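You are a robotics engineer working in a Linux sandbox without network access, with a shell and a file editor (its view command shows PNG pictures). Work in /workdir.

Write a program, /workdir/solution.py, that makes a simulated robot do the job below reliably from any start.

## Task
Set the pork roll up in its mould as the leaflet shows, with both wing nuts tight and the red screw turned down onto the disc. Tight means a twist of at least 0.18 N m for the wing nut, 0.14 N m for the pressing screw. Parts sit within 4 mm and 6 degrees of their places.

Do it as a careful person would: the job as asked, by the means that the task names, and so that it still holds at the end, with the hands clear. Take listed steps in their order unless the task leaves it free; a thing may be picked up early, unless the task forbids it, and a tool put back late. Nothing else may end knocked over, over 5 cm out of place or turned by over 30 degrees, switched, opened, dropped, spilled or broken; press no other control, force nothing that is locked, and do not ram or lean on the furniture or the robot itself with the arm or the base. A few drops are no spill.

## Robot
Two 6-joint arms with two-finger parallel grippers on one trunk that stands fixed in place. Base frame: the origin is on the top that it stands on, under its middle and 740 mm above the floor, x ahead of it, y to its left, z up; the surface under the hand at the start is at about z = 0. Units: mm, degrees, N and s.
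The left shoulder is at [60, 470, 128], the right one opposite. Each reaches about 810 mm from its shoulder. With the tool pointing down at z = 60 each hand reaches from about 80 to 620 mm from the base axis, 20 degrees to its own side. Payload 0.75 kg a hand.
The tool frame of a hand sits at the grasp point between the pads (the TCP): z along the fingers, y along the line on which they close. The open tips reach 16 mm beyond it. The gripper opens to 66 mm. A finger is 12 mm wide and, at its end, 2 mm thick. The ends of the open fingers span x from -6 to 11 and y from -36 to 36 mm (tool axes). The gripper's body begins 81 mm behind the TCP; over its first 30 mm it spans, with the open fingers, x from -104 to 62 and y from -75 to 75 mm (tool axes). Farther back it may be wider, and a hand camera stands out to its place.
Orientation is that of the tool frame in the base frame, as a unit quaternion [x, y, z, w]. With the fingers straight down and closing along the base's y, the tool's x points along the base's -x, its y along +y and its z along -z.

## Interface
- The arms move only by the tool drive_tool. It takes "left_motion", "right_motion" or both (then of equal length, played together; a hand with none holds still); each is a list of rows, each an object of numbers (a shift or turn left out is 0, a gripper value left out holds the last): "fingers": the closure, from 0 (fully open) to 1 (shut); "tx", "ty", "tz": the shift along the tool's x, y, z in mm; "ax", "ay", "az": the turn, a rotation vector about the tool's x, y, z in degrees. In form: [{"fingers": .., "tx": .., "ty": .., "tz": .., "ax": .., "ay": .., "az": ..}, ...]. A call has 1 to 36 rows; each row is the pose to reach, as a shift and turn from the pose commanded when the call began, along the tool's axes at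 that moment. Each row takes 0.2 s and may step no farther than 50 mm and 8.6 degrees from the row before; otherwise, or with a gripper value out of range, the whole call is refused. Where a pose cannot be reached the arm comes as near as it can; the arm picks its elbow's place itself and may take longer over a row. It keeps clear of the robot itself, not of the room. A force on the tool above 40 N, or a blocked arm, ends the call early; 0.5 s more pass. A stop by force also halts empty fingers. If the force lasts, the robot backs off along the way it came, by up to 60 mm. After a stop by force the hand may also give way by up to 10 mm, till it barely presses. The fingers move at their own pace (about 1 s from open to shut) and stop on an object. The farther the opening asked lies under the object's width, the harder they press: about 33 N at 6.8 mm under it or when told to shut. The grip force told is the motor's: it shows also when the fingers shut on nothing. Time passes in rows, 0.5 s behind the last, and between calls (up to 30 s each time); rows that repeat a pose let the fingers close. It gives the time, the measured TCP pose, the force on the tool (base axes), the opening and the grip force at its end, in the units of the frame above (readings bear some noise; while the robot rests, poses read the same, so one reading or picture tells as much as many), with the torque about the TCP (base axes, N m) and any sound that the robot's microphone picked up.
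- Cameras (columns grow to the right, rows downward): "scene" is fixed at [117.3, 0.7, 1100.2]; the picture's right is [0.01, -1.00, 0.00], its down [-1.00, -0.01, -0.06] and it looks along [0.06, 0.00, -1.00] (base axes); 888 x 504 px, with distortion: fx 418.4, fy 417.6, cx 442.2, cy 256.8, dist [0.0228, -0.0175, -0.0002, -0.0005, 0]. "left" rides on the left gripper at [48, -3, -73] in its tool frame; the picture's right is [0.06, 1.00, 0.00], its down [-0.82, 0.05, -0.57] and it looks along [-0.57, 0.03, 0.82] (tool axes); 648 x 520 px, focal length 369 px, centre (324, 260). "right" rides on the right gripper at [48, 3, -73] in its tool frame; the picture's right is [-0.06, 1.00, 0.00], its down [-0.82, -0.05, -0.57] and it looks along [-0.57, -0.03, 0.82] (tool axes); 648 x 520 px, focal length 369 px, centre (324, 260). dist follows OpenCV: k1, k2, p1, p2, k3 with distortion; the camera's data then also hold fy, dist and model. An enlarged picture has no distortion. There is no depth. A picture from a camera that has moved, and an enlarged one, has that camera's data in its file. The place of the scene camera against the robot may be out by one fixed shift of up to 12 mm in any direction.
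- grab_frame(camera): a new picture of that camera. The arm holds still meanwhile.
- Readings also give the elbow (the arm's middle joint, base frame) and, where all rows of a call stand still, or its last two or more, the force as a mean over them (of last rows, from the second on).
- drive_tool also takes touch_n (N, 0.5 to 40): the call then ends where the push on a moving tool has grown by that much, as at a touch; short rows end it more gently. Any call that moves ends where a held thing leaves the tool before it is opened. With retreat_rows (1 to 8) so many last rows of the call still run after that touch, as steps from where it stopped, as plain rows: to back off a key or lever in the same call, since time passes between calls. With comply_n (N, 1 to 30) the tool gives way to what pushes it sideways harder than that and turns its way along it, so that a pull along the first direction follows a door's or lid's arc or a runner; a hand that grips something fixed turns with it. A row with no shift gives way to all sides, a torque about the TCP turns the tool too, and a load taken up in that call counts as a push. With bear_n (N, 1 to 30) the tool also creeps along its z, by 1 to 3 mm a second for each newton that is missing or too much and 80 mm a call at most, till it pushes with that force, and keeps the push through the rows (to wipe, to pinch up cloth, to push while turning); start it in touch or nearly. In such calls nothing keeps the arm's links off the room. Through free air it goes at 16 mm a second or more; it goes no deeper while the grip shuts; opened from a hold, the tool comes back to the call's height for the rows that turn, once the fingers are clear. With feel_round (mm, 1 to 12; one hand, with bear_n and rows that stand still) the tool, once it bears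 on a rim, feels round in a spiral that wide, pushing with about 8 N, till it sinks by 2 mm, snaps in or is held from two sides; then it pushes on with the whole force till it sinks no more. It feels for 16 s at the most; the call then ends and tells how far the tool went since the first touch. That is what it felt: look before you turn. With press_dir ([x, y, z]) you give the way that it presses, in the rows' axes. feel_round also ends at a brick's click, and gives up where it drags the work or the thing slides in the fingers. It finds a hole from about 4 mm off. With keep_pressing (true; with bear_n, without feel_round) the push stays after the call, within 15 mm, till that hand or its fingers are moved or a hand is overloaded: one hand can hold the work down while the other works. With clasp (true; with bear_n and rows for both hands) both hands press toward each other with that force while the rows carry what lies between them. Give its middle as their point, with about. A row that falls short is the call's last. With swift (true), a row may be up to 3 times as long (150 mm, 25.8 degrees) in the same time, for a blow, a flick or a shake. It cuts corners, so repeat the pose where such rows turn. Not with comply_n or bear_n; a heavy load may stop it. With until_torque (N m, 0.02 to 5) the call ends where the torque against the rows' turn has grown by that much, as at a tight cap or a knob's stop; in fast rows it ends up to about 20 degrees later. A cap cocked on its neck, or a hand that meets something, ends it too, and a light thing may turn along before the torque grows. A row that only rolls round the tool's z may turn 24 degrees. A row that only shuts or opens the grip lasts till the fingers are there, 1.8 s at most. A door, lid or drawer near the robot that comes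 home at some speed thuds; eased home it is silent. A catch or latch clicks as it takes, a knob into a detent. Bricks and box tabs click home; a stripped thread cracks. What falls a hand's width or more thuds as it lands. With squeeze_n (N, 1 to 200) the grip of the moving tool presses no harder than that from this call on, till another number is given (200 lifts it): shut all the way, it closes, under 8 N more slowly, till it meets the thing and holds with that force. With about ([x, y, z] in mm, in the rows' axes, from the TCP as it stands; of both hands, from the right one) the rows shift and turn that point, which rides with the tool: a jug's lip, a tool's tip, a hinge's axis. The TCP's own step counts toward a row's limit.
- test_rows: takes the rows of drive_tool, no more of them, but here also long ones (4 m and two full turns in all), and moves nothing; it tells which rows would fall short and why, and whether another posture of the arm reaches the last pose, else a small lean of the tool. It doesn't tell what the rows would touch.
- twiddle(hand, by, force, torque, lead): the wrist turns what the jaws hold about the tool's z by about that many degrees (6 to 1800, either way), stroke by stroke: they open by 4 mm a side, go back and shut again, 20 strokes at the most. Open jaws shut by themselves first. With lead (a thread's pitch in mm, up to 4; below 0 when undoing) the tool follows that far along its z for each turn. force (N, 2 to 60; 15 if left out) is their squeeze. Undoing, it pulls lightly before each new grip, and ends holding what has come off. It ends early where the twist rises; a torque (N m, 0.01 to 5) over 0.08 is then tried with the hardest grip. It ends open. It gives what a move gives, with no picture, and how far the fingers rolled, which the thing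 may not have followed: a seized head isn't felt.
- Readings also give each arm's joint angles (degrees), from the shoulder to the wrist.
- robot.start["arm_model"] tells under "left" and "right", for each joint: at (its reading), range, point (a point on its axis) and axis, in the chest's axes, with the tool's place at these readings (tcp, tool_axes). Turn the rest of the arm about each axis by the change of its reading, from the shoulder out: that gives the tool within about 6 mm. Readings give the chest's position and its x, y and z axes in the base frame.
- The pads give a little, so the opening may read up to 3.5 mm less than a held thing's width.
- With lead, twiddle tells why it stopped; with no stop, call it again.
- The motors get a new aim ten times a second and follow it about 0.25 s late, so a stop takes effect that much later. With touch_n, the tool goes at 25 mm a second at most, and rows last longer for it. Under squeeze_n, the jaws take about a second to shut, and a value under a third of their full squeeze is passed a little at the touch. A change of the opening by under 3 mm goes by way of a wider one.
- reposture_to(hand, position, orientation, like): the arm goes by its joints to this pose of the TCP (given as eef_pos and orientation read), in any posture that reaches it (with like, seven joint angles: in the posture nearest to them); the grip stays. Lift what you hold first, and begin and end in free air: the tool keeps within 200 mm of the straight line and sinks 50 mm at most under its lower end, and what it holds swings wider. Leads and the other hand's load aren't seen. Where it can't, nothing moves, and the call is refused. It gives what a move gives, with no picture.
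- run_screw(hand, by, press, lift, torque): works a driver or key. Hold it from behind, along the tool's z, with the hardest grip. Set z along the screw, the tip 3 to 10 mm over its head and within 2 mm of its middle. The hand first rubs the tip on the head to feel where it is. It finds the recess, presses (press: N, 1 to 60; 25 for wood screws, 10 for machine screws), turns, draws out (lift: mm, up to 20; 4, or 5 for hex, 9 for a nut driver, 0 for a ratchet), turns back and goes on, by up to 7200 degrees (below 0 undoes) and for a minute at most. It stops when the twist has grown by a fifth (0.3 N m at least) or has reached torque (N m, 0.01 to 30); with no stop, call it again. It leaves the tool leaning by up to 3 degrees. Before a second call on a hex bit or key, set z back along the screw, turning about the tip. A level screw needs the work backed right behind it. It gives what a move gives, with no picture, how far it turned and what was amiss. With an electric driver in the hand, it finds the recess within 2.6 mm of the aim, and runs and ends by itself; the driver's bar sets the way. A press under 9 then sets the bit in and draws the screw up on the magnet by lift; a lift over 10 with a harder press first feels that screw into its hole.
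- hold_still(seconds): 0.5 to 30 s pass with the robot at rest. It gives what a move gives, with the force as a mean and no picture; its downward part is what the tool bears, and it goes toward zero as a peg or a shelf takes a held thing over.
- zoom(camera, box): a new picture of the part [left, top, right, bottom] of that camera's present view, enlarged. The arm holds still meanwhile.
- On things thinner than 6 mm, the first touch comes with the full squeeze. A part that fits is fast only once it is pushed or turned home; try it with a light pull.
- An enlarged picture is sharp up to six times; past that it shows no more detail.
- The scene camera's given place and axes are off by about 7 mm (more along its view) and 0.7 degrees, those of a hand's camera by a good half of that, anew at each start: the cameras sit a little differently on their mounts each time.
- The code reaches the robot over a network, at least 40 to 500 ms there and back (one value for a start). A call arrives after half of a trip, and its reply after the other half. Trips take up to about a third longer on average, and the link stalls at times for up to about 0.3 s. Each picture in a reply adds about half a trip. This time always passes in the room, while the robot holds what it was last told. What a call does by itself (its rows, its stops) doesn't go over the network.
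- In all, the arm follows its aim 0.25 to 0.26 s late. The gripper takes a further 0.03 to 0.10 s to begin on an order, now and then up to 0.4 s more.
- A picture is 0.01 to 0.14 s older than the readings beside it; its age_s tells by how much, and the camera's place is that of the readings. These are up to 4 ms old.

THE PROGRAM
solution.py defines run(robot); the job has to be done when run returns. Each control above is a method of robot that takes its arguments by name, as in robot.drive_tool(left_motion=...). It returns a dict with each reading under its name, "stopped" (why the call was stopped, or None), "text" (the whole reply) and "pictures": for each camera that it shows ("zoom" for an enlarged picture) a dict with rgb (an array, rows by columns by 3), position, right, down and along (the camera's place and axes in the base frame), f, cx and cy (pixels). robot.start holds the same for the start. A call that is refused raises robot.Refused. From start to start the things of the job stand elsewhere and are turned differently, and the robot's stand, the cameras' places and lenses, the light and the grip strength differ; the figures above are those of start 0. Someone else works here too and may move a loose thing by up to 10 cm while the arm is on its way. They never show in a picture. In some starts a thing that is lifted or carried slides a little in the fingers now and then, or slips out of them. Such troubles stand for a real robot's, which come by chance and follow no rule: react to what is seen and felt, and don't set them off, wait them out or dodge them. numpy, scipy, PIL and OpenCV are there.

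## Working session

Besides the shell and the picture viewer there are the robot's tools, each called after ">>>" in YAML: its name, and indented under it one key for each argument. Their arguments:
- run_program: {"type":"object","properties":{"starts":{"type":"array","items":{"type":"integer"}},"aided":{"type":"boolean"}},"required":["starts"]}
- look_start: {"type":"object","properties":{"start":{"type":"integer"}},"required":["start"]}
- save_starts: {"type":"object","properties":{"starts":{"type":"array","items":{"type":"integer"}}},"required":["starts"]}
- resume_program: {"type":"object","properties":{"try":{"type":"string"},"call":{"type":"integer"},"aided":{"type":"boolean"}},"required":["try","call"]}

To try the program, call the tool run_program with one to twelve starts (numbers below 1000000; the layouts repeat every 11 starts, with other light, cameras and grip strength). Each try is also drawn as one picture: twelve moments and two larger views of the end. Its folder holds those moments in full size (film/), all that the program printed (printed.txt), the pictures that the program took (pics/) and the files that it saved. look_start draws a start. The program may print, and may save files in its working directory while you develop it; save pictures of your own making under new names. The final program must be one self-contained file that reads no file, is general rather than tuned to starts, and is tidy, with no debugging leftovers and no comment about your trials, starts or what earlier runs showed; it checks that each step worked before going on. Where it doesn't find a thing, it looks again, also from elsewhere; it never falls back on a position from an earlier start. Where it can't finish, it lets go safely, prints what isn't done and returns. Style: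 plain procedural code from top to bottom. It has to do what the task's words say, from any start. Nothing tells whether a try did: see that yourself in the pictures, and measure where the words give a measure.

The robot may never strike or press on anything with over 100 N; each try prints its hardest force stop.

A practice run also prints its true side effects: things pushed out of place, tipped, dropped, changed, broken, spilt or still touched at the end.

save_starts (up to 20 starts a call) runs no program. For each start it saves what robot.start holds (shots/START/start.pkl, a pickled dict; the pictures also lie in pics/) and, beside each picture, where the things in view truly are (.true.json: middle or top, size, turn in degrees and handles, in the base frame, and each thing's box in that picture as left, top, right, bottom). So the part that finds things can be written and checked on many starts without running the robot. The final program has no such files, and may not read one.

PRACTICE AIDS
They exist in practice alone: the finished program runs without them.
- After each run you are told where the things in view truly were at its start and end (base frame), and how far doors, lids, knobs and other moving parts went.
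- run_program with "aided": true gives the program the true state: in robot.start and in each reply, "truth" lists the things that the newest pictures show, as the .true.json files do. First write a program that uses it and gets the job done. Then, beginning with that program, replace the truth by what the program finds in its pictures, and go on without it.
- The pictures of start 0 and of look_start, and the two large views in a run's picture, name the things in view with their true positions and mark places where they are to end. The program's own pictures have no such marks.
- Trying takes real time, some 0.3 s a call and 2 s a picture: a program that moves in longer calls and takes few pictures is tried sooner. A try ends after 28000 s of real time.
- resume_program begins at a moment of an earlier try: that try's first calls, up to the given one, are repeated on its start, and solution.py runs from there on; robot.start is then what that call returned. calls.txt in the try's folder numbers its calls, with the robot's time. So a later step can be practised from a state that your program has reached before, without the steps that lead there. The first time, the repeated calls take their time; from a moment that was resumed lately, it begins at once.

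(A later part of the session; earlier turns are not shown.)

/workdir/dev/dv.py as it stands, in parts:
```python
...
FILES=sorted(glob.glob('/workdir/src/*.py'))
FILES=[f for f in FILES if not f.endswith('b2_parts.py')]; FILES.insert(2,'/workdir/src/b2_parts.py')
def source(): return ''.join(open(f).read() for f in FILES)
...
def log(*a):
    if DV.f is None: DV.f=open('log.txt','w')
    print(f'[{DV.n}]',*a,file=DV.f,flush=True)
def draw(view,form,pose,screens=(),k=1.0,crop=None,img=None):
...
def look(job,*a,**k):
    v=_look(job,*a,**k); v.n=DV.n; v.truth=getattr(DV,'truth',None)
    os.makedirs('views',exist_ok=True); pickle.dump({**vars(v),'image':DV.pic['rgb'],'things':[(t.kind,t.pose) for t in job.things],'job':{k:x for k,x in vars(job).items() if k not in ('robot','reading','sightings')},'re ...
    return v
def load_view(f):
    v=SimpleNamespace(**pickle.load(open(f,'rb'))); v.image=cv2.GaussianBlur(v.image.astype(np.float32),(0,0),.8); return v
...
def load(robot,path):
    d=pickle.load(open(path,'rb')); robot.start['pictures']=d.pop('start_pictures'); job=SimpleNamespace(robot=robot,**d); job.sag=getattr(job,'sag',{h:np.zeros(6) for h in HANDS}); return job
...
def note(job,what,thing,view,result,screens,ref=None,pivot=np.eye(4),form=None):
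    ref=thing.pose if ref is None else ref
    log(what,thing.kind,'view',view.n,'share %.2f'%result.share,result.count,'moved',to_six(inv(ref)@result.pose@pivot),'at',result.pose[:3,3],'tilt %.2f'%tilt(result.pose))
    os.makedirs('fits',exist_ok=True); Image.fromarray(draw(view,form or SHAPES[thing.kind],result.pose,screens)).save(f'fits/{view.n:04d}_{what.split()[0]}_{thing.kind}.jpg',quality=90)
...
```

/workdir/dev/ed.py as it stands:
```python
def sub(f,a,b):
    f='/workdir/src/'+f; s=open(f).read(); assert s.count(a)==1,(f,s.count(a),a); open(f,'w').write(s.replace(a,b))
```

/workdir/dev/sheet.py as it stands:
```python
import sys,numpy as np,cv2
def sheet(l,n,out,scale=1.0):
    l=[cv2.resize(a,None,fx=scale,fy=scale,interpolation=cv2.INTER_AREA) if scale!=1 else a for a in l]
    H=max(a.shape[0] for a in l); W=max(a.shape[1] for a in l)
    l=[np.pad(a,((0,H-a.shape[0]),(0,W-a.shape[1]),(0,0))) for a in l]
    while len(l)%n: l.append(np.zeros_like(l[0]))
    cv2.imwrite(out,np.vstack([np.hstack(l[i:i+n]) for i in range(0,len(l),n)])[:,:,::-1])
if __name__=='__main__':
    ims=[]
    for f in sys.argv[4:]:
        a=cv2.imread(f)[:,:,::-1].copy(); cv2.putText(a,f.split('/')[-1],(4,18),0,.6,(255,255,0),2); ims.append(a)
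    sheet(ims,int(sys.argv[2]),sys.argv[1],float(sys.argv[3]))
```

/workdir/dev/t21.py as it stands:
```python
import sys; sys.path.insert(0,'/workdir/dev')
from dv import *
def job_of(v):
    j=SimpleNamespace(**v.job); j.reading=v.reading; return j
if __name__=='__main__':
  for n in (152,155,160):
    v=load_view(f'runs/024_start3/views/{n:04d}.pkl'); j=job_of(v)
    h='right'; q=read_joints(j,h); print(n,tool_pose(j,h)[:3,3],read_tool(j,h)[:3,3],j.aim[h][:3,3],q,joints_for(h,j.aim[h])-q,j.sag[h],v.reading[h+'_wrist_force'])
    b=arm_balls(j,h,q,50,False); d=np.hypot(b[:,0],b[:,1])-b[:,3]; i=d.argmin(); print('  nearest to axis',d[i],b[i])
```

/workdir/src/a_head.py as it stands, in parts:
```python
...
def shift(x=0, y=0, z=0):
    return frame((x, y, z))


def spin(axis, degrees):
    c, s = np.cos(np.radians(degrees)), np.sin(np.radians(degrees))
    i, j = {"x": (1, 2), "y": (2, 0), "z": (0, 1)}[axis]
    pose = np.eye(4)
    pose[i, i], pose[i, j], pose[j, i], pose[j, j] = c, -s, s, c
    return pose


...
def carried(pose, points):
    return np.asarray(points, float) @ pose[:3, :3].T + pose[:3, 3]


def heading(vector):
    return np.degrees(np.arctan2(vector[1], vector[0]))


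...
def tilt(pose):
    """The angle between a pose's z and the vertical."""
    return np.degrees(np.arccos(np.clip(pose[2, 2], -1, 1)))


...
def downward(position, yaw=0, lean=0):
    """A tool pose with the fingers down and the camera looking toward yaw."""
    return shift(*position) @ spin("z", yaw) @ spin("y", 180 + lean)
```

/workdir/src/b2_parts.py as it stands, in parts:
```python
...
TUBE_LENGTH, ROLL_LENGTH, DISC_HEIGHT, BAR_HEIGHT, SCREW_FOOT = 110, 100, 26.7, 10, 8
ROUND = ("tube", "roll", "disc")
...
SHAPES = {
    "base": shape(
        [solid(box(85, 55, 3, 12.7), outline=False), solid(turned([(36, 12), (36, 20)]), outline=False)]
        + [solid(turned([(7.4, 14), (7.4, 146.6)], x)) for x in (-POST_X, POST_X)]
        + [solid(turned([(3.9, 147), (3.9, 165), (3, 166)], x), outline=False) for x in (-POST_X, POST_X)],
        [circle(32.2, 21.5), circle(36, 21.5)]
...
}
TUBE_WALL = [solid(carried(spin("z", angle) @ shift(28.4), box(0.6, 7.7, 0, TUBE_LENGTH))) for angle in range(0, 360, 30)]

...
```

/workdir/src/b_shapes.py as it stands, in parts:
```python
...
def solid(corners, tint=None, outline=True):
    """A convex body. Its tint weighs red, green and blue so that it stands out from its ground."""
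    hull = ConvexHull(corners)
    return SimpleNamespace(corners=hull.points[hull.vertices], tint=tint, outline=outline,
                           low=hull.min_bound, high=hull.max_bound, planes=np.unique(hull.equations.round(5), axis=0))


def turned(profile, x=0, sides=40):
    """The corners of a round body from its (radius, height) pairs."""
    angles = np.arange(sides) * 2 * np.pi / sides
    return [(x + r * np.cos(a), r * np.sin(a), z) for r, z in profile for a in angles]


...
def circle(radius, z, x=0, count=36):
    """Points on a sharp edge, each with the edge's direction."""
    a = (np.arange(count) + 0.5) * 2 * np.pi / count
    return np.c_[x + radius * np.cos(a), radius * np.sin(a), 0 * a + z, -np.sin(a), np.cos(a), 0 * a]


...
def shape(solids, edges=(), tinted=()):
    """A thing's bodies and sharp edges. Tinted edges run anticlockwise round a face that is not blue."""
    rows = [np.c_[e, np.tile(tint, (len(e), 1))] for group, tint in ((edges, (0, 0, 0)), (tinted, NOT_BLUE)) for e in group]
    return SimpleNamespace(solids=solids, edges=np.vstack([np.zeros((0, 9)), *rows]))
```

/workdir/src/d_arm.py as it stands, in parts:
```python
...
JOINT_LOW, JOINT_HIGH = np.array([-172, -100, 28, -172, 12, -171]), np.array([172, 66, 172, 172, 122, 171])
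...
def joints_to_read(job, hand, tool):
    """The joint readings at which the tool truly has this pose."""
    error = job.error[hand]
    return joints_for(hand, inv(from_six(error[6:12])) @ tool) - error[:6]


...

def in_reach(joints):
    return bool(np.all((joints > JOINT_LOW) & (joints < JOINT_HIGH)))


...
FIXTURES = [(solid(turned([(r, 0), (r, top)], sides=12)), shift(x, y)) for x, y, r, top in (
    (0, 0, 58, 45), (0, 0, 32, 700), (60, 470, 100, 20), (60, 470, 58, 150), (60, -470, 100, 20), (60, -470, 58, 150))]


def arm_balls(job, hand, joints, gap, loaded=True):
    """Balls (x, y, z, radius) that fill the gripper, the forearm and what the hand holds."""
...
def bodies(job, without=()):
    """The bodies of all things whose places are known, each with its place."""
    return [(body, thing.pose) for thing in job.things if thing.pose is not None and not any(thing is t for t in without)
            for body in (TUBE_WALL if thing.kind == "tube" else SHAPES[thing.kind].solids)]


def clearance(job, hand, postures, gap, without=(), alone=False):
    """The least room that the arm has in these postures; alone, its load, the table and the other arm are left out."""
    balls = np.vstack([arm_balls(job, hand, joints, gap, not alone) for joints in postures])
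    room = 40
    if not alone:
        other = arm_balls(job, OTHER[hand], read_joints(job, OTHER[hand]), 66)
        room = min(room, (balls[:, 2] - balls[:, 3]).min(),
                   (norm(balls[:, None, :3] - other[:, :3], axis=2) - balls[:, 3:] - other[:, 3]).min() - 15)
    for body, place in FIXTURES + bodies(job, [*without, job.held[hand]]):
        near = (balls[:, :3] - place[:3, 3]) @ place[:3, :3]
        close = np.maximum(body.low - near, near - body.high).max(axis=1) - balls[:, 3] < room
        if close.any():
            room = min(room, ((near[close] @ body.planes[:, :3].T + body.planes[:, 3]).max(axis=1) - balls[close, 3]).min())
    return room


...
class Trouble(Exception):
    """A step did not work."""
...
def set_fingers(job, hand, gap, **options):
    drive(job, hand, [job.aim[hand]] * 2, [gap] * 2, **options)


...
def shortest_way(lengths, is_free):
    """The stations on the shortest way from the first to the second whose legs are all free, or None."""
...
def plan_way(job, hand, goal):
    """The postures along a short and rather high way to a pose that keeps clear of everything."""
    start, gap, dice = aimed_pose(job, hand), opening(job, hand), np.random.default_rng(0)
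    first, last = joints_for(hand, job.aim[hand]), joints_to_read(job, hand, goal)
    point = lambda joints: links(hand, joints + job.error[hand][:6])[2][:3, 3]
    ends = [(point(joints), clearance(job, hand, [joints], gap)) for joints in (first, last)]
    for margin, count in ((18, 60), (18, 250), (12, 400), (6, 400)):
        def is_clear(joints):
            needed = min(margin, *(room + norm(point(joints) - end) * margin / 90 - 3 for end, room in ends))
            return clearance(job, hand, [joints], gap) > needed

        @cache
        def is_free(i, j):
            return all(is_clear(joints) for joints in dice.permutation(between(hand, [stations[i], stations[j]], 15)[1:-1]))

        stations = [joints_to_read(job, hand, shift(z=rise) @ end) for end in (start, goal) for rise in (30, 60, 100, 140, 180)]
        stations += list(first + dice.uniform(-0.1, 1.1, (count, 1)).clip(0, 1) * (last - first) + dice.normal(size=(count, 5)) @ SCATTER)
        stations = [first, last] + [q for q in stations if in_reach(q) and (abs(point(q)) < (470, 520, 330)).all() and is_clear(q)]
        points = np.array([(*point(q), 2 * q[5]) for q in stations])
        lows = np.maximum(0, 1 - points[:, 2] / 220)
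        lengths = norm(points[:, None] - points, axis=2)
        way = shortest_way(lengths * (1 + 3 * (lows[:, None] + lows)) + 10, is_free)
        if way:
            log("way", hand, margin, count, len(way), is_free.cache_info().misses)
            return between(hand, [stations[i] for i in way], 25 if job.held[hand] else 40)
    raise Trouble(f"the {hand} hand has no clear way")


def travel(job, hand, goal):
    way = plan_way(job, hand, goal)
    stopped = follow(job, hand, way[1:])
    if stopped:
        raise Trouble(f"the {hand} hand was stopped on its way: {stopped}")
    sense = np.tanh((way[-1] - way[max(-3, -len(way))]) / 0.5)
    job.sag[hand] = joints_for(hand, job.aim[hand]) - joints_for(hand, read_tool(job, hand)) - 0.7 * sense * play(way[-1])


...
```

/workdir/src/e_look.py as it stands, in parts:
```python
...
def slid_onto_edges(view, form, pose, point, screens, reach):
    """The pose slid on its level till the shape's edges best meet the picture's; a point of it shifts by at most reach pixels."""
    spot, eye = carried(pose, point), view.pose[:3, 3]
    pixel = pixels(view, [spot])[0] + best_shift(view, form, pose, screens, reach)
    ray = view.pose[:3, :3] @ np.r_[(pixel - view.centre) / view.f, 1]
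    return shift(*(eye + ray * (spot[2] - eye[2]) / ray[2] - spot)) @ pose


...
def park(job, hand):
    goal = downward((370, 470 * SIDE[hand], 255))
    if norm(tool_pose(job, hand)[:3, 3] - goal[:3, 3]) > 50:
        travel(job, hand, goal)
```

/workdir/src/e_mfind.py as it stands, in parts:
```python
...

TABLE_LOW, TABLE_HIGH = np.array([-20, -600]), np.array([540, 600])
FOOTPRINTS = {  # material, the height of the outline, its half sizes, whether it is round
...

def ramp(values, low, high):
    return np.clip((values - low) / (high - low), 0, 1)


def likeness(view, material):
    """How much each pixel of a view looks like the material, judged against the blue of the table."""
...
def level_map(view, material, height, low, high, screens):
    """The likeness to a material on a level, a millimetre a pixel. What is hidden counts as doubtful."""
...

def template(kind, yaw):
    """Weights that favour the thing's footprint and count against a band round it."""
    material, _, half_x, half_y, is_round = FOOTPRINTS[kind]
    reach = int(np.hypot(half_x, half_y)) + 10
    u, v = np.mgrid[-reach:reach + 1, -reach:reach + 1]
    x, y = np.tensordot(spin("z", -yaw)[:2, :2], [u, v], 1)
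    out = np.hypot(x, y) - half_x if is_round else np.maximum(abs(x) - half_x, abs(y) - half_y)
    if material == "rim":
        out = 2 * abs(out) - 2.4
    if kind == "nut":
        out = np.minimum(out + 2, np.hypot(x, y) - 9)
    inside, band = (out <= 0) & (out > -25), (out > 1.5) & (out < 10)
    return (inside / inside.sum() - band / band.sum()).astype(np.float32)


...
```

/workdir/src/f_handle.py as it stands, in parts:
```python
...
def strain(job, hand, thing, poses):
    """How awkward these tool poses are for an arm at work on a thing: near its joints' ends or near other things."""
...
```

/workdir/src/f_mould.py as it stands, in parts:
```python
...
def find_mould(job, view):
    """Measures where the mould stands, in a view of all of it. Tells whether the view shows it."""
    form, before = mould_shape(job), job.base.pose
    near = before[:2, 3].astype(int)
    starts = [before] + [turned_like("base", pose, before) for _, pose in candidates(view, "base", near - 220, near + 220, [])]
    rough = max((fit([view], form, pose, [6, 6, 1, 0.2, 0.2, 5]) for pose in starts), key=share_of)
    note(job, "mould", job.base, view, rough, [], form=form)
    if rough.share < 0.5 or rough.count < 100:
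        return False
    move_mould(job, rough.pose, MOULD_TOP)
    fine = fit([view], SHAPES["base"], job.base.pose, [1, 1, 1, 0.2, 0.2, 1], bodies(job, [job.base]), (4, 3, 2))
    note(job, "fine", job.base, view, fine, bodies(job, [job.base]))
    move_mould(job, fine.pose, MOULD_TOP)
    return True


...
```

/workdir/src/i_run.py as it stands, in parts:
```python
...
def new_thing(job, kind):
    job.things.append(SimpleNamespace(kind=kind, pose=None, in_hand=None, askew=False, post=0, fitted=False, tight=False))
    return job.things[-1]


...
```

View /workdir/v/a.png

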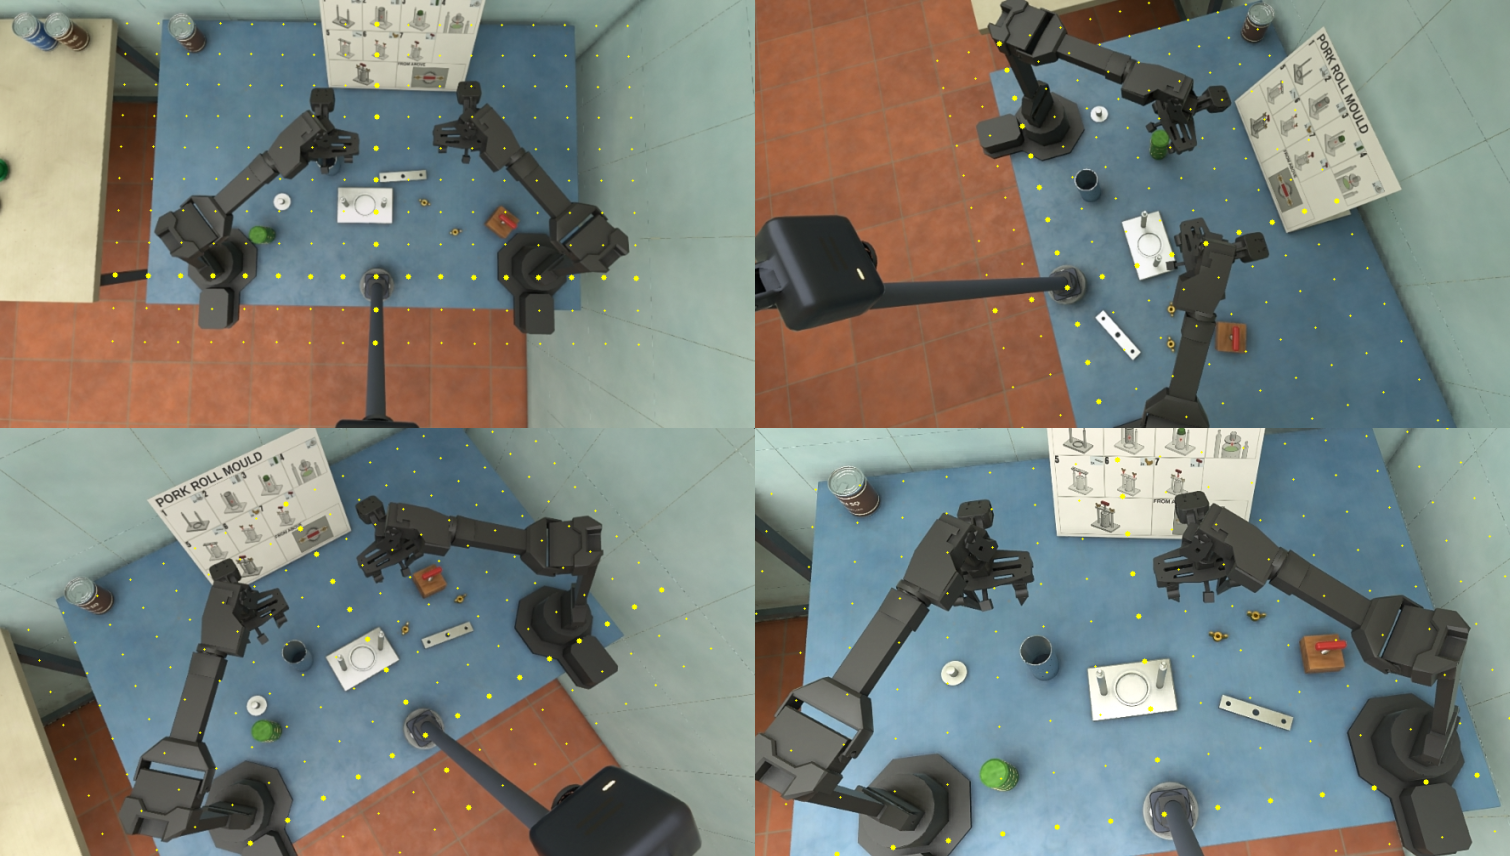

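```bash
cd /workdir; ls shots | tr '\n' ' '; python3 - <<'E'
import json,glob
for s in range(11):
    f=glob.glob(f'shots/{s}/pics/*scene*.true.json')
    if not f: continue
    T=json.load(open(f[0])); T=T if isinstance(T,list) else T.get('things',T)
    print(s,[(t['name'],t.get('centre'),t.get('size'),t.get('yaw')) for t in T if not any(k in t['name'] for k in ('mould tube','roll','disc','crossbar','nut','screw'))])
E
```

```text
0 1 10 11 12 13 14 15 16 17 18 19 2 3 4 5 6 7 8 9 0 [('mould base', [240.0, 40.0, 83.0], [170.0, 110.0, 166.0], -90.0), ('leaflet', [706.0, -51.0, 133.0], [420.0, 193.0, 265.0], -91.0)]
1 [('mould base', [240.0, 40.0, 83.0], [170.0, 110.0, 166.0], -90.0), ('leaflet', [711.0, 171.0, 133.0], [420.0, 193.0, 265.0], -91.0)]
2 [('mould base', [240.0, 40.0, 83.0], [170.0, 110.0, 166.0], -90.0), ('leaflet', [691.0, 83.0, 133.0], [420.0, 193.0, 265.0], -90.0)]
3 [('mould base', [240.0, 40.0, 83.0], [170.0, 110.0, 166.0], -90.0), ('leaflet', [712.0, -52.0, 133.0], [420.0, 193.0, 265.0], -89.0)]
4 [('mould base', [240.0, -60.0, 83.0], [170.0, 110.0, 166.0], -90.0), ('leaflet', [698.0, -21.0, 133.0], [420.0, 193.0, 265.0], -85.0)]
5 [('mould base', [240.0, 40.0, 83.0], [170.0, 110.0, 166.0], -90.0), ('leaflet', [676.0, -62.0, 133.0], [420.0, 193.0, 265.0], -99.0)]
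6 [('mould base', [240.0, 40.0, 83.0], [170.0, 110.0, 166.0], -90.0), ('leaflet', [671.0, 141.0, 133.0], [420.0, 193.0, 265.0], -87.0)]
7 [('mould base', [240.0, 40.0, 83.0], [170.0, 110.0, 166.0], -90.0), ('leaflet', [688.0, -15.0, 133.0], [420.0, 193.0, 265.0], -89.0)]
8 [('mould base', [240.0, 40.0, 83.0], [170.0, 110.0, 166.0], -90.0), ('leaflet', [679.0, 108.0, 133.0], [420.0, 193.0, 265.0], -81.0)]
9 [('mould base', [240.0, 40.0, 83.0], [170.0, 110.0, 166.0], -90.0), ('leaflet', [668.0, 85.0, 133.0], [420.0, 193.0, 265.0], -84.0)]
10 [('mould base', [240.0, 40.0, 83.0], [170.0, 110.0, 166.0], -90.0), ('leaflet', [707.0, 24.0, 133.0], [420.0, 193.0, 265.0], -89.0)]
```

```bash
cd /workdir; rm -rf old/src_029; cp -r src old/src_029; python3 - <<'E'
import sys; sys.path.insert(0,'dev')
from ed import sub
# ---- shapes of fallen parts
sub('b2_parts.py','''TUBE_WALL = [''','''FALLEN_SHAPES = {
    "tube": shape(SHAPES["tube"].solids, [circle(29.5, z, 0, 40) for z in (0, TUBE_LENGTH)]),
    "roll": shape(SHAPES["roll"].solids),
    "disc": shape([solid(turned([(25.7, 0), (25.7, 4.5)])), SHAPES["disc"].solids[1]], [circle(25.7, z, 0, 60) for z in (0, 4.5)]),
    "nut": shape(SHAPES["nut"].solids),
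    "screw": shape([solid(turned([(4.5, 0), (5.6, 1.2), (5.6, 57)])), SHAPES["screw"].solids[1]])}
TUBE_WALL = [''')
sub('d_arm.py','''(60, -470, 100, 20), (60, -470, 58, 150))]
''','''(60, -470, 100, 20), (60, -470, 58, 150))]
BOUNDS = [(solid([(x, y, z) for x, z in ((550, 0), (630, 300), (900, 300), (900, 0)) for y in (-400, 400)]), np.eye(4)),
          *[(solid(box(900, 100, 0, 900)), shift(y=y)) for y in (-725, 725)]]
''')
sub('d_arm.py','''for body, place in FIXTURES + bodies(job, [*without''','''for body, place in FIXTURES + BOUNDS + bodies(job, [*without''')
sub('d_arm.py','''"""The least room that the arm has in these postures; alone, its load, the table and the other arm are left out."""
    balls = np.vstack([arm_balls(job, hand, joints, gap, not alone) for joints in postures])
    room = 40
''','''"""The least room that the arm has in these postures. Alone, its load and the other arm are left out, and its fingers may reach the table."""
    balls = np.vstack([arm_balls(job, hand, joints, gap, not alone) for joints in postures])
    room = min(40, (balls[:, 2] - balls[:, 3])[balls[:, 3] > 13.5].min())
''')
sub('d_arm.py','''"""The postures along a short and rather high way to a pose that keeps clear of everything."""''','''"""The postures along a short way to a pose that keeps clear of everything: rather high, but with a load rather low."""''')
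sub('d_arm.py','''        lows = np.maximum(0, 1 - points[:, 2] / 220)
        lengths = norm(points[:, None] - points, axis=2)
        way = shortest_way(lengths * (1 + 3 * (lows[:, None] + lows)) + 10, is_free)''','''        dislike = (points[:, 2] - points[:, 2].min()) / 150 if job.held[hand] else 3 * np.maximum(0, 1 - points[:, 2] / 220)
        lengths = norm(points[:, None] - points, axis=2)
        way = shortest_way(lengths * (1 + dislike[:, None] + dislike) + 10, is_free)''')
sub('d_arm.py','''def travel(job, hand, goal):
    way''','''def travel(job, hand, goal):
    if not in_reach(joints_to_read(job, hand, goal), 5):
        raise Trouble(f"the {hand} hand does not reach that far")
    way''')
sub('d_arm.py','''def in_reach(joints):
    return bool(np.all((joints > JOINT_LOW) & (joints < JOINT_HIGH)))''','''def in_reach(joints, grace=0):
    return bool(np.all((joints > JOINT_LOW - grace) & (joints < JOINT_HIGH + grace)))''')
E
python3 - <<'E'
import pickle
st=pickle.load(open('/workdir/shots/0/start.pkl','rb')); print([j['range'] for j in st['arm_model']['left']['joints']] if 'joints' in st['arm_model']['left'] else st['arm_model']['left'])
E
```

```text
{'at': [52.23, 19.45, 0.0, 56.93, 0.03, 104.51, 51.83], 'range': [[-175.0, 175.0], [-104.0, 70.0], [0.0, 0.0], [2.0, 178.0], [-175.0, 175.0], [-105.0, 126.0], [-175.0, 175.0]], 'point': [[60.0, 470.0, -48.0], [60.0, 470.0, 0.0], [60.0, 470.0, 0.0], [155.6, 346.6, 263.1], [274.6, 193.0, 310.2], [334.1, 116.2, 333.7], [333.1, 117.4, 229.0]], 'axis': [[0.0, 0.0, -1.0], [0.7905, 0.6125, 0.0], [0.0, 0.0, 0.0], [0.7905, 0.6125, 0.0], [-0.5952, 0.7683, -0.2354], [0.7906, 0.6124, -0.0005], [0.01, -0.0121, 0.9999]], 'slides': [False, False, False, False, False, False, False], 'tcp': [332.2, 118.6, 134.0], 'tool_axes':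 [[-0.9999, 0.0063, 0.0092], [0.0064, 0.9999, 0.012], [-0.0092, 0.0121, -0.9999]]}
```

```bash
cd /workdir; python3 - <<'E'
import sys; sys.path.insert(0,'dev')
from ed import sub
sub('d_arm.py','''        stations += list(first + dice''','''        stations += list(np.linspace(first, joints_to_read(job, hand, shift(z=start[2, 3] - goal[2, 3]) @ goal), 8)[1:])
        stations += list(first + dice''')
s=open('src/e_mfind.py').read()
a=s.index('TABLE_LOW, TABLE_HIGH'); b=s.index('def ramp')
s=s[:a]+'''TABLE_LOW, TABLE_HIGH = np.array([-90, -600]), np.array([560, 600])
FOOTPRINTS = {  # material, the height of the outline, its half sizes, whether it is round
    "base": ("metal", 13, 85, 55, False), "crossbar": ("metal", 10, 72, 14, False), "disc": ("metal", 4.5, 26, 26, True),
    "tube": ("rim", 110, 29, 29, True), "roll": ("green", 97, 25, 25, True), "nut": ("brass", 14, 19, 5, False),
    "screw": ("red", 66 + SCREW_FOOT, 29, 8, False)}


def way_to_lie(footprint, middle, rests, slant):
    """How a part lies once it has fallen over: its footprint, the point of its axis that lies over the middle of that,
    the angles (tip, roll) at which it comes to rest, and the slant from which it falls back onto its foot."""
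    return SimpleNamespace(footprint=footprint, middle=np.array([0, 0, middle]), rests=rests, slant=slant)


LYING = {"tube": way_to_lie(("metal", 35, 55, 27, False), 55, [(90, 0)], 0),
         "roll": way_to_lie(("green", 25, 50, 25, False), 50, [(90, 0)], 0),
         "disc": way_to_lie(("metal", 20, 16, 24, False), 2.25, [(128, 0)], 50),
         "nut": way_to_lie(("brass", 9, 13, 17, False), 16, [(90, -20), (90, 0), (90, 20), (121, 0)], 24),
         "screw": way_to_lie(("red", 8, 8, 29, False), 63.3, [(88.5, 0), (115, 0)], 0)}


def has_fallen(pose):
    return tilt(pose) > 45


def footing(kind, pose):
    """The level frame in which a part is gripped. A fallen part's lies on the table under its middle, with x toward its top."""
    if not has_fallen(pose):
        return pose
    return shift(*carried(pose, LYING[kind].middle)[:2]) @ spin("z", heading(pose[:, 2]))


def rested(kind, pose):
    """The pose raised or lowered till the part rests on the table."""
    return shift(z=-min(carried(pose, body.corners)[:, 2].min() for body in SHAPES[kind].solids)) @ pose


'''+s[b:]
a=s.index('def template')
s=s[:a]+'''def template(footprint, yaw):
    """Weights that favour a footprint and count against a band round it."""
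    material, _, half_x, half_y, is_round = footprint
    reach = int(np.hypot(half_x, half_y)) + 10
    u, v = np.mgrid[-reach:reach + 1, -reach:reach + 1]
    x, y = np.tensordot(spin("z", -yaw)[:2, :2], [u, v], 1)
    out = np.hypot(x, y) - half_x if is_round else np.maximum(abs(x) - half_x, abs(y) - half_y)
    if material == "rim":
        out = 2 * abs(out) - 2.4
    if footprint is FOOTPRINTS["nut"]:
        out = np.minimum(out + 2, np.hypot(x, y) - 9)
    inside, band = (out <= 0) & (out > -25), (out > 1.5) & (out < 10)
    return (inside / inside.sum() - band / band.sum()).astype(np.float32)


def candidates(view, footprint, low, high, screens, least=0.4):
    """The likeliest places of a footprint within a patch of the table, as (score, pose on the table)."""
    material, height, _, _, is_round = footprint
    values, yaws = level_map(view, material, height, low, high, screens), [0] if is_round else np.arange(-90, 90, 7.5)
    scores = np.array([cv2.filter2D(values, -1, template(footprint, yaw), borderType=cv2.BORDER_REPLICATE) for yaw in yaws])
    best, found = scores.max(axis=0), []
    for _ in range(3):
        i, j = np.unravel_index(best.argmax(), best.shape)
        if best[i, j] > least:
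            found.append((best[i, j], shift(low[0] + i, low[1] + j) @ spin("z", yaws[scores[:, i, j].argmax()])))
        best[max(0, i - 25):i + 26, max(0, j - 25):j + 26] = 0
    return found


def fit_on_table(view, kind, pose, screens, reaches=(9, 6, 4, 3, 2)):
    """Fits a thing that stands or lies on the table to a view."""
    lax, is_round = 1 if view.camera in HANDS else 3, kind in ROUND
    if not has_fallen(pose):
        return fit([view], SHAPES[kind], pose, [6, 6, 0.3 * lax, 0.05, 0.05, 0.01 if is_round else 8], screens, reaches)
    pivot = inv(pose) @ shift(z=carried(pose, LYING[kind].middle)[2]) @ footing(kind, pose)
    return fit([view], FALLEN_SHAPES[kind], pose, [6, 6, 0.3 * lax, 0.01 if is_round else 5, 2, 10], screens, reaches, pivot)


def fit_fallen(view, kind, place, screens):
    """Fits a fallen part to a view, trying all the ways in which it may lie about a place."""
    lying, tries = LYING[kind], []
    reach = 10 * view.f / norm((view.pose - place)[:3, 3])
    for yaw in TWO_WAYS if kind in ("tube", "roll", "screw") else range(0, 360, 20):
        for tip, roll in lying.rests:
            pose = rested(kind, place @ spin("z", yaw) @ spin("y", tip) @ spin("z", 90 + roll) @ shift(*-lying.middle))
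            pose = slid_onto_edges(view, FALLEN_SHAPES[kind], pose, lying.middle, screens, reach)
            tries.append(fit_on_table(view, kind, pose, screens, (6, 3, 2)))
    return max((fit_on_table(view, kind, t.pose, screens) for t in sorted(tries, key=share_of)[-3:]), key=share_of)


def spot(job, view, thing, low=TABLE_LOW, high=TABLE_HIGH):
    """The matches for a thing within a patch of the table that a view shows, the best first. A stray part may have fallen over."""
    kind, low, high = thing.kind, np.maximum(low, TABLE_LOW).astype(int), np.minimum(high, TABLE_HIGH).astype(int)
    screens, matches = bodies(job, [thing, job.block] if thing.stray else [t for t in job.things if not t.fitted]), []
    for score, place in candidates(view, FOOTPRINTS[kind], low, high, screens):
        matches.append(fit_on_table(view, kind, shift(z=SCREW_FOOT * (kind == "screw")) @ place, screens))
        matches[-1].merit = matches[-1].share + score
    for score, place in candidates(view, LYING[kind].footprint, low, high, screens, 0.08) if thing.stray and kind in LYING else ():
        matches.append(fit_fallen(view, kind, place, screens))
        matches[-1].merit = 2 * matches[-1].share
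    twins = [t.pose[:2, 3] for t in job.things if t.kind == kind and t is not thing and t.pose is not None]
    log("spot", kind, [(round(m.merit, 2), round(m.share, 2), m.count, m.pose[:3, 3].round().tolist(), round(tilt(m.pose))) for m in matches] if thing.stray else "")
    matches = [m for m in matches if m.share > 0.45 and m.merit > 1.15 and all(norm(twin - m.pose[:2, 3]) > 15 for twin in twins)]
    return sorted(matches, key=merit_of, reverse=True)


def merit_of(match):
    return match.merit


def set_place(job, thing, pose):
    """Notes where a thing is on the table. A screw that stands does so in its block."""
    thing.pose, thing.stray = pose, has_fallen(pose)
    if thing.kind == "screw" and not thing.stray:
        job.block.pose = shift(*pose[:2, 3])


def scene_views(job, x):
    """Enlarged views from the scene camera of a strip across the table, each with the corners of its patch."""
    return [(look(job, "scene", np.array(box(230, 200, 0, 60)) + (x, y, 0), 5, 6), (x - 290, y - 250), (x + 290, y + 250))
            for y in (-350, 0, 350)]


def spot_in_all(job, views, thing):
    return sorted((match for view, low, high in views for match in spot(job, view, thing, low, high)), key=merit_of, reverse=True)


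def survey(job, things):
    """Looks from the scene camera where the things stand. Gives those that it does not show."""
    views, missing = scene_views(job, 250), []
    for thing in things:
        matches = spot_in_all(job, views, thing)
        if matches:
            set_place(job, thing, matches[0].pose)
        else:
            missing.append(thing)
    return missing


def likely_places(job, thing):
    """The poses that a thing seems to have, as seen from the scene camera and then from the hands all over the table."""
    for x in (250, 430, 60):
        for hand in HANDS:
            park(job, hand)
        yield from (match.pose for match in spot_in_all(job, scene_views(job, x), thing)[:3])
    for hand in HANDS:
        for x, y, yaw in ((250, 300, -45), (300, 150, -60), (330, 400, 0), (200, 200, -110), (300, 470, 60), (300, 300, -150)):
            goal = downward((x, y * SIDE[hand], 270), yaw * SIDE[hand], 12)
            if in_reach(joints_to_read(job, hand, goal)):
                park(job, OTHER[hand])
                travel(job, hand, goal)
                yield from (match.pose for match in spot(job, look(job, hand), thing)[:1])


def look_closely(job, thing, pose):
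    """Looks from just above at the place where a part seems to be. Tells whether it is there, standing or fallen."""
    place = footing(thing.kind, pose)[:2, 3]
    for rise in (55, 110, 170):
        goals = [downward((*place, GRIPS[thing.kind].top + rise), yaw) @ shift(25) for yaw in ANY_WAY]
        awkward, hand, goal = min(((strain(job, hand, thing, [goal]), hand, goal) for hand in HANDS for goal in goals), key=cost)
        if awkward < 40:
            park(job, OTHER[hand])
            set_fingers(job, hand, 66)
            thing.pose = pose
            travel(job, hand, goal)
            view = look(job, hand)
            match = max(spot(job, view, thing, place - 90, place + 90), key=share_of, default=None)
            thing.pose = None
            if match:
                note(job, "close", thing, view, match, [], match.pose, form=(FALLEN_SHAPES if has_fallen(match.pose) else SHAPES)[thing.kind])
                set_place(job, thing, match.pose)
            return bool(match)
    return False


def search(job, thing):
    """Looks all over the table for a part that is not where it was thought to be."""
    thing.pose, thing.stray = None, True
    if not any(look_closely(job, thing, pose) for pose in likely_places(job, thing)):
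        raise Trouble(f"the {thing.kind} is nowhere to be seen on the table")


'''
open('src/e_mfind.py','w').write(s)
sub('f_mould.py','candidates(view, "base",','candidates(view, FOOTPRINTS["base"],')
sub('i_run.py','askew=False, post=0, fitted=False,','askew=False, stray=False, post=0, fitted=False,')
E
cat > dev/t30.py <<'E'
import sys; sys.path.insert(0,'/workdir/dev')
from t21 import *
import dv
from sheet import sheet
dv.log=lambda *a: print(*a)
out=[]
for r in ('029_start0','029_start1'):
    vs=[load_view(f) for f in sorted(glob.glob(f'runs/{r}/views/*.pkl'))[-3:]]
    j=job_of(vs[0]); j.base,j.block=j.things[:2]
    for t in j.things: t.stray=False
    for th in j.things[2:]:
        if th.pose is not None: continue
        th.stray=True; t0=time.time(); best=[]
        for v,y in zip(vs,(-350,0,350)):
            best+=[(m.merit,m,v) for m in spot(j,v,th,(-40,y-250),(540,y+250))]
        print(r,th.kind,'%.1f s'%(time.time()-t0))
        if best:
            _,m,v=max(best,key=cost); th.pose=m.pose
            out.append(draw(v,(FALLEN_SHAPES if has_fallen(m.pose) else SHAPES)[th.kind],m.pose,(),2,240))
sheet(out,6,'v/a.png')
E
python3 dev/t30.py
```

```text
spot tube [(np.float64(0.63), np.float64(0.31), 121, [313.0, -217.0, 30.0], 91), (np.float64(0.5), np.float64(0.25), 120, [346.0, -304.0, 29.0], 90), (np.float64(0.37), np.float64(0.18), 120, [347.0, -250.0, 30.0], 90)]
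spot tube [(np.float64(0.49), np.float64(0.24), 119, [329.0, -305.0, 28.0], 88), (np.float64(0.35), np.float64(0.18), 119, [345.0, -173.0, 30.0], 90), (np.float64(0.55), np.float64(0.27), 62, [30.0, 45.0, 30.0], 90)]
spot tube [(np.float64(0.5), np.float64(0.25), 123, [85.0, 542.0, 29.0], 89), (np.float64(0.3), np.float64(0.15), 120, [350.0, 321.0, 31.0], 91), (np.float64(0.72), np.float64(0.36), 58, [-20.0, 543.0, 29.0], 90)]
029_start0 tube 4.0 s
spot roll [(0, 0, 0, [-24.0, -235.0, 25.0], 90), (0, 0, 0, [-23.0, -435.0, 25.0], 90), (0, 0, 0, [529.0, -97.0, 25.0], 90)]
spot roll [(np.float64(0.87), np.float64(0.43), 46, [271.0, 52.0, 25.0], 90), (np.float64(1.07), np.float64(0.53), 43, [194.0, 99.0, 25.0], 90), (np.float64(1.0), np.float64(0.5), 48, [208.0, 53.0, 25.0], 90)]
spot roll [(np.float64(0.87), np.float64(0.2), 75, [218.0, 402.0, -0.0], 0), (np.float64(0.94), np.float64(0.27), 77, [213.0, 463.0, 0.0], 0), (np.float64(0.67), np.float64(0.24), 76, [217.0, 434.0, -0.0], 0), (np.float64(2.0), np.float64(1.0), 51, [215.0, 510.0, 23.0], 88), (np.float64(1.29), np.float64(0.65), 51, [225.0, 389.0, 25.0], 90), (np.float64(1.25), np.float64(0.63), 51, [213.0, 524.0, 25.0], 90)]
029_start0 roll 3.6 s
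spot crossbar [(np.float64(1.7), np.float64(0.85), 176, [335.0, -266.0, 0.0], 0), (np.float64(1.23), np.float64(0.55), 176, [334.0, -248.0, 0.0], 0), (np.float64(1.18), np.float64(0.5), 176, [336.0, -290.0, 0.0], 0)]
spot crossbar [(np.float64(1.38), np.float64(0.58), 176, [335.0, -254.0, 0.0], 0), (np.float64(1.04), np.float64(0.41), 176, [333.0, -222.0, 0.0], 0), (np.float64(0.82), np.float64(0.39), 176, [333.0, -199.0, 0.0], 0)]
spot crossbar []
029_start0 crossbar 2.8 s
spot nut [(np.float64(1.69), np.float64(0.82), 39, [281.0, -261.0, -0.0], 0), (np.float64(0.86), np.float64(0.43), 21, [286.0, -256.0, 14.0], 121), (np.float64(1.2), np.float64(0.6), 10, [347.0, -205.0, 9.0], 90), (np.float64(1.23), np.float64(0.62), 13, [328.0, -338.0, 9.0], 90)]
spot nut [(np.float64(0.0), np.float64(0.0), 17, [315.0, -91.0, 9.0], 90), (np.float64(1.2), np.float64(0.6), 10, [348.0, -207.0, 9.0], 90), (np.float64(1.2), np.float64(0.6), 10, [295.0, -24.0, 9.0], 90)]
spot nut [(np.float64(1.2), np.float64(0.6), 10, [204.0, 101.0, 9.0], 90), (np.float64(1.09), np.float64(0.55), 11, [288.0, 123.0, 9.0], 90), (0, 0, 6, [217.0, 434.0, 9.0], 90)]
029_start0 nut 26.6 s
spot screw [(np.float64(1.73), np.float64(0.84), 25, [433.0, -143.0, 8.0], 0), (np.float64(1.63), np.float64(0.81), 43, [485.0, -198.0, 35.0], 115), (np.float64(1.26), np.float64(0.63), 43, [478.0, -203.0, 36.0], 115), (np.float64(1.1), np.float64(0.55), 42, [494.0, -199.0, 6.0], 89)]
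spot screw [(np.float64(1.72), np.float64(0.84), 25, [433.0, -143.0, 8.0], 0), (np.float64(1.58), np.float64(0.79), 43, [485.0, -198.0, 35.0], 115), (np.float64(1.3), np.float64(0.65), 43, [478.0, -203.0, 36.0], 115), (np.float64(1.05), np.float64(0.52), 42, [494.0, -199.0, 6.0], 89)]
spot screw [(np.float64(0.21), np.float64(0.11), 28, [242.0, 363.0, 6.0], 88), (np.float64(0.11), np.float64(0.06), 36, [215.0, 581.0, 36.0], 115), (np.float64(0.35), np.float64(0.18), 17, [211.0, 56.0, 35.0], 115)]
029_start0 screw 6.7 s
spot tube [(np.float64(0.69), np.float64(0.35), 127, [409.0, -232.0, 30.0], 91), (np.float64(0.79), np.float64(0.39), 127, [338.0, -172.0, 29.0], 89), (np.float64(0.29), np.float64(0.15), 136, [280.0, -150.0, 30.0], 90)]
spot tube [(np.float64(0.49), np.float64(0.24), 115, [41.0, -16.0, 29.0], 89), (np.float64(0.26), np.float64(0.13), 115, [-96.0, -18.0, 30.0], 90), (np.float64(0.7), np.float64(0.35), 114, [12.0, -65.0, 28.0], 88)]
spot tube [(np.float64(0.41), np.float64(0.21), 116, [-45.0, 528.0, 30.0], 90), (np.float64(1.91), np.float64(0.96), 116, [552.0, 208.0, 30.0], 89), (np.float64(0.63), np.float64(0.31), 105, [-78.0, 499.0, 26.0], 87)]
029_start1 tube 4.6 s
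spot roll [(np.float64(0.83), np.float64(0.42), 60, [328.0, -154.0, 25.0], 90), (np.float64(0.87), np.float64(0.43), 60, [354.0, -177.0, 25.0], 90), (np.float64(0.6), np.float64(0.3), 63, [304.0, -134.0, 25.0], 90)]
spot roll [(np.float64(0.72), np.float64(0.25), 68, [123.0, 247.0, 0.0], 0), (np.float64(0.38), np.float64(0.19), 42, [117.0, 286.0, 25.0], 90), (np.float64(1.05), np.float64(0.52), 44, [329.0, -154.0, 25.0], 90), (np.float64(0.88), np.float64(0.44), 43, [355.0, -177.0, 25.0], 90)]
spot roll [(np.float64(0.91), np.float64(0.25), 72, [124.0, 247.0, 0.0], 0), (np.float64(0.97), np.float64(0.32), 73, [78.0, 268.0, 0.0], 0), (np.float64(2.0), np.float64(1.0), 48, [57.0, 302.0, 24.0], 89), (np.float64(1.29), np.float64(0.65), 48, [76.0, 292.0, 25.0], 90), (np.float64(1.04), np.float64(0.52), 48, [30.0, 313.0, 25.0], 90)]
029_start1 roll 4.2 s
spot disc [(np.float64(0.85), np.float64(0.43), 131, [345.0, -376.0, 23.0], 128), (np.float64(1.02), np.float64(0.51), 110, [339.0, -159.0, 23.0], 126), (np.float64(0.79), np.float64(0.39), 122, [419.0, -221.0, 23.0], 128)]
spot disc [(np.float64(0.86), np.float64(0.43), 118, [5.0, 37.0, 23.0], 124), (np.float64(1.1), np.float64(0.55), 118, [15.0, 28.0, 23.0], 130), (np.float64(1.14), np.float64(0.57), 118, [6.0, -27.0, 23.0], 127)]
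spot disc [(np.float64(0.41), np.float64(0.01), 152, [-39.0, 485.0, -0.0], 0), (np.float64(0.81), np.float64(0.41), 116, [11.0, 512.0, 23.0], 129), (np.float64(0.71), np.float64(0.35), 119, [25.0, 484.0, 23.0], 129), (np.float64(0.59), np.float64(0.3), 118, [-38.0, 477.0, 23.0], 128)]
029_start1 disc 13.6 s
spot nut [(np.float64(1.07), np.float64(0.41), 41, [331.0, -178.0, -0.0], 0), (np.float64(1.57), np.float64(0.78), 23, [331.0, -187.0, 9.0], 90), (np.float64(1.2), np.float64(0.6), 20, [437.0, -245.0, 9.0], 90), (np.float64(1.23), np.float64(0.62), 13, [407.0, -188.0, 9.0], 90)]
spot nut [(np.float64(1.17), np.float64(0.47), 36, [291.0, -70.0, 0.0], 0), (np.float64(1.11), np.float64(0.46), 37, [334.0, -180.0, 0.0], 0), (np.float64(2.0), np.float64(1.0), 20, [297.0, -69.0, 9.0], 90), (np.float64(1.54), np.float64(0.77), 13, [321.0, -167.0, 9.0], 90), (np.float64(1.45), np.float64(0.73), 11, [448.0, -226.0, 14.0], 121)]
spot nut [(np.float64(1.0), np.float64(0.5), 12, [189.0, 102.0, 9.0], 90), (0, 0, 6, [125.0, 267.0, 9.0], 90), (np.float64(1.0), np.float64(0.5), 10, [277.0, 125.0, 9.0], 90)]
029_start1 nut 30.3 s
spot nut [(np.float64(1.07), np.float64(0.41), 41, [331.0, -178.0, -0.0], 0), (np.float64(1.57), np.float64(0.78), 23, [331.0, -187.0, 9.0], 90), (np.float64(1.2), np.float64(0.6), 20, [437.0, -245.0, 9.0], 90), (np.float64(1.23), np.float64(0.62), 13, [407.0, -188.0, 9.0], 90)]
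spot nut [(np.float64(1.11), np.float64(0.46), 37, [334.0, -180.0, 0.0], 0), (np.float64(1.54), np.float64(0.77), 13, [321.0, -167.0, 9.0], 90), (np.float64(1.82), np.float64(0.91), 11, [297.0, -71.0, 9.0], 90), (np.float64(1.45), np.float64(0.73), 11, [448.0, -226.0, 14.0], 121)]
spot nut [(np.float64(1.0), np.float64(0.5), 12, [189.0, 102.0, 9.0], 90), (0, 0, 6, [125.0, 267.0, 9.0], 90), (np.float64(1.0), np.float64(0.5), 10, [277.0, 125.0, 9.0], 90)]
029_start1 nut 24.3 s
spot screw [(np.float64(1.71), np.float64(0.8), 35, [368.0, -360.0, 8.0], 0), (np.float64(0.78), np.float64(0.36), 36, [359.0, -388.0, 8.0], 0), (np.float64(1.64), np.float64(0.82), 56, [320.0, -364.0, 7.0], 89), (np.float64(0.83), np.float64(0.41), 58, [317.0, -375.0, 6.0], 88), (np.float64(0.98), np.float64(0.49), 57, [323.0, -352.0, 6.0], 88)]
spot screw [(np.float64(0.77), np.float64(0.38), 13, [389.0, -195.0, 6.0], 89), (np.float64(0.62), np.float64(0.31), 32, [379.0, -218.0, 6.0], 88), (np.float64(0.46), np.float64(0.23), 13, [253.0, -19.0, 36.0], 115)]
spot screw [(np.float64(0.17), np.float64(0.08), 24, [203.0, 256.0, 6.0], 89), (np.float64(0.0), np.float64(0.0), 23, [11.0, 323.0, 36.0], 115), (np.float64(0.78), np.float64(0.39), 23, [233.0, 98.0, 36.0], 115)]
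029_start1 screw 5.9 s
```

```bash
cd /workdir; python3 - <<'E'
import sys; sys.path.insert(0,'/workdir/dev')
from t21 import *
from sheet import sheet
v=load_view('runs/029_start1/views/0289.pkl'); j=job_of(v)
m=likeness(v,'metal'); sheet([np.clip(v.image,0,255).astype(np.uint8),np.repeat((m*255).astype(np.uint8)[...,None],3,2)],2,'v/a.png',0.9)
E
```

```text
(no output)
```

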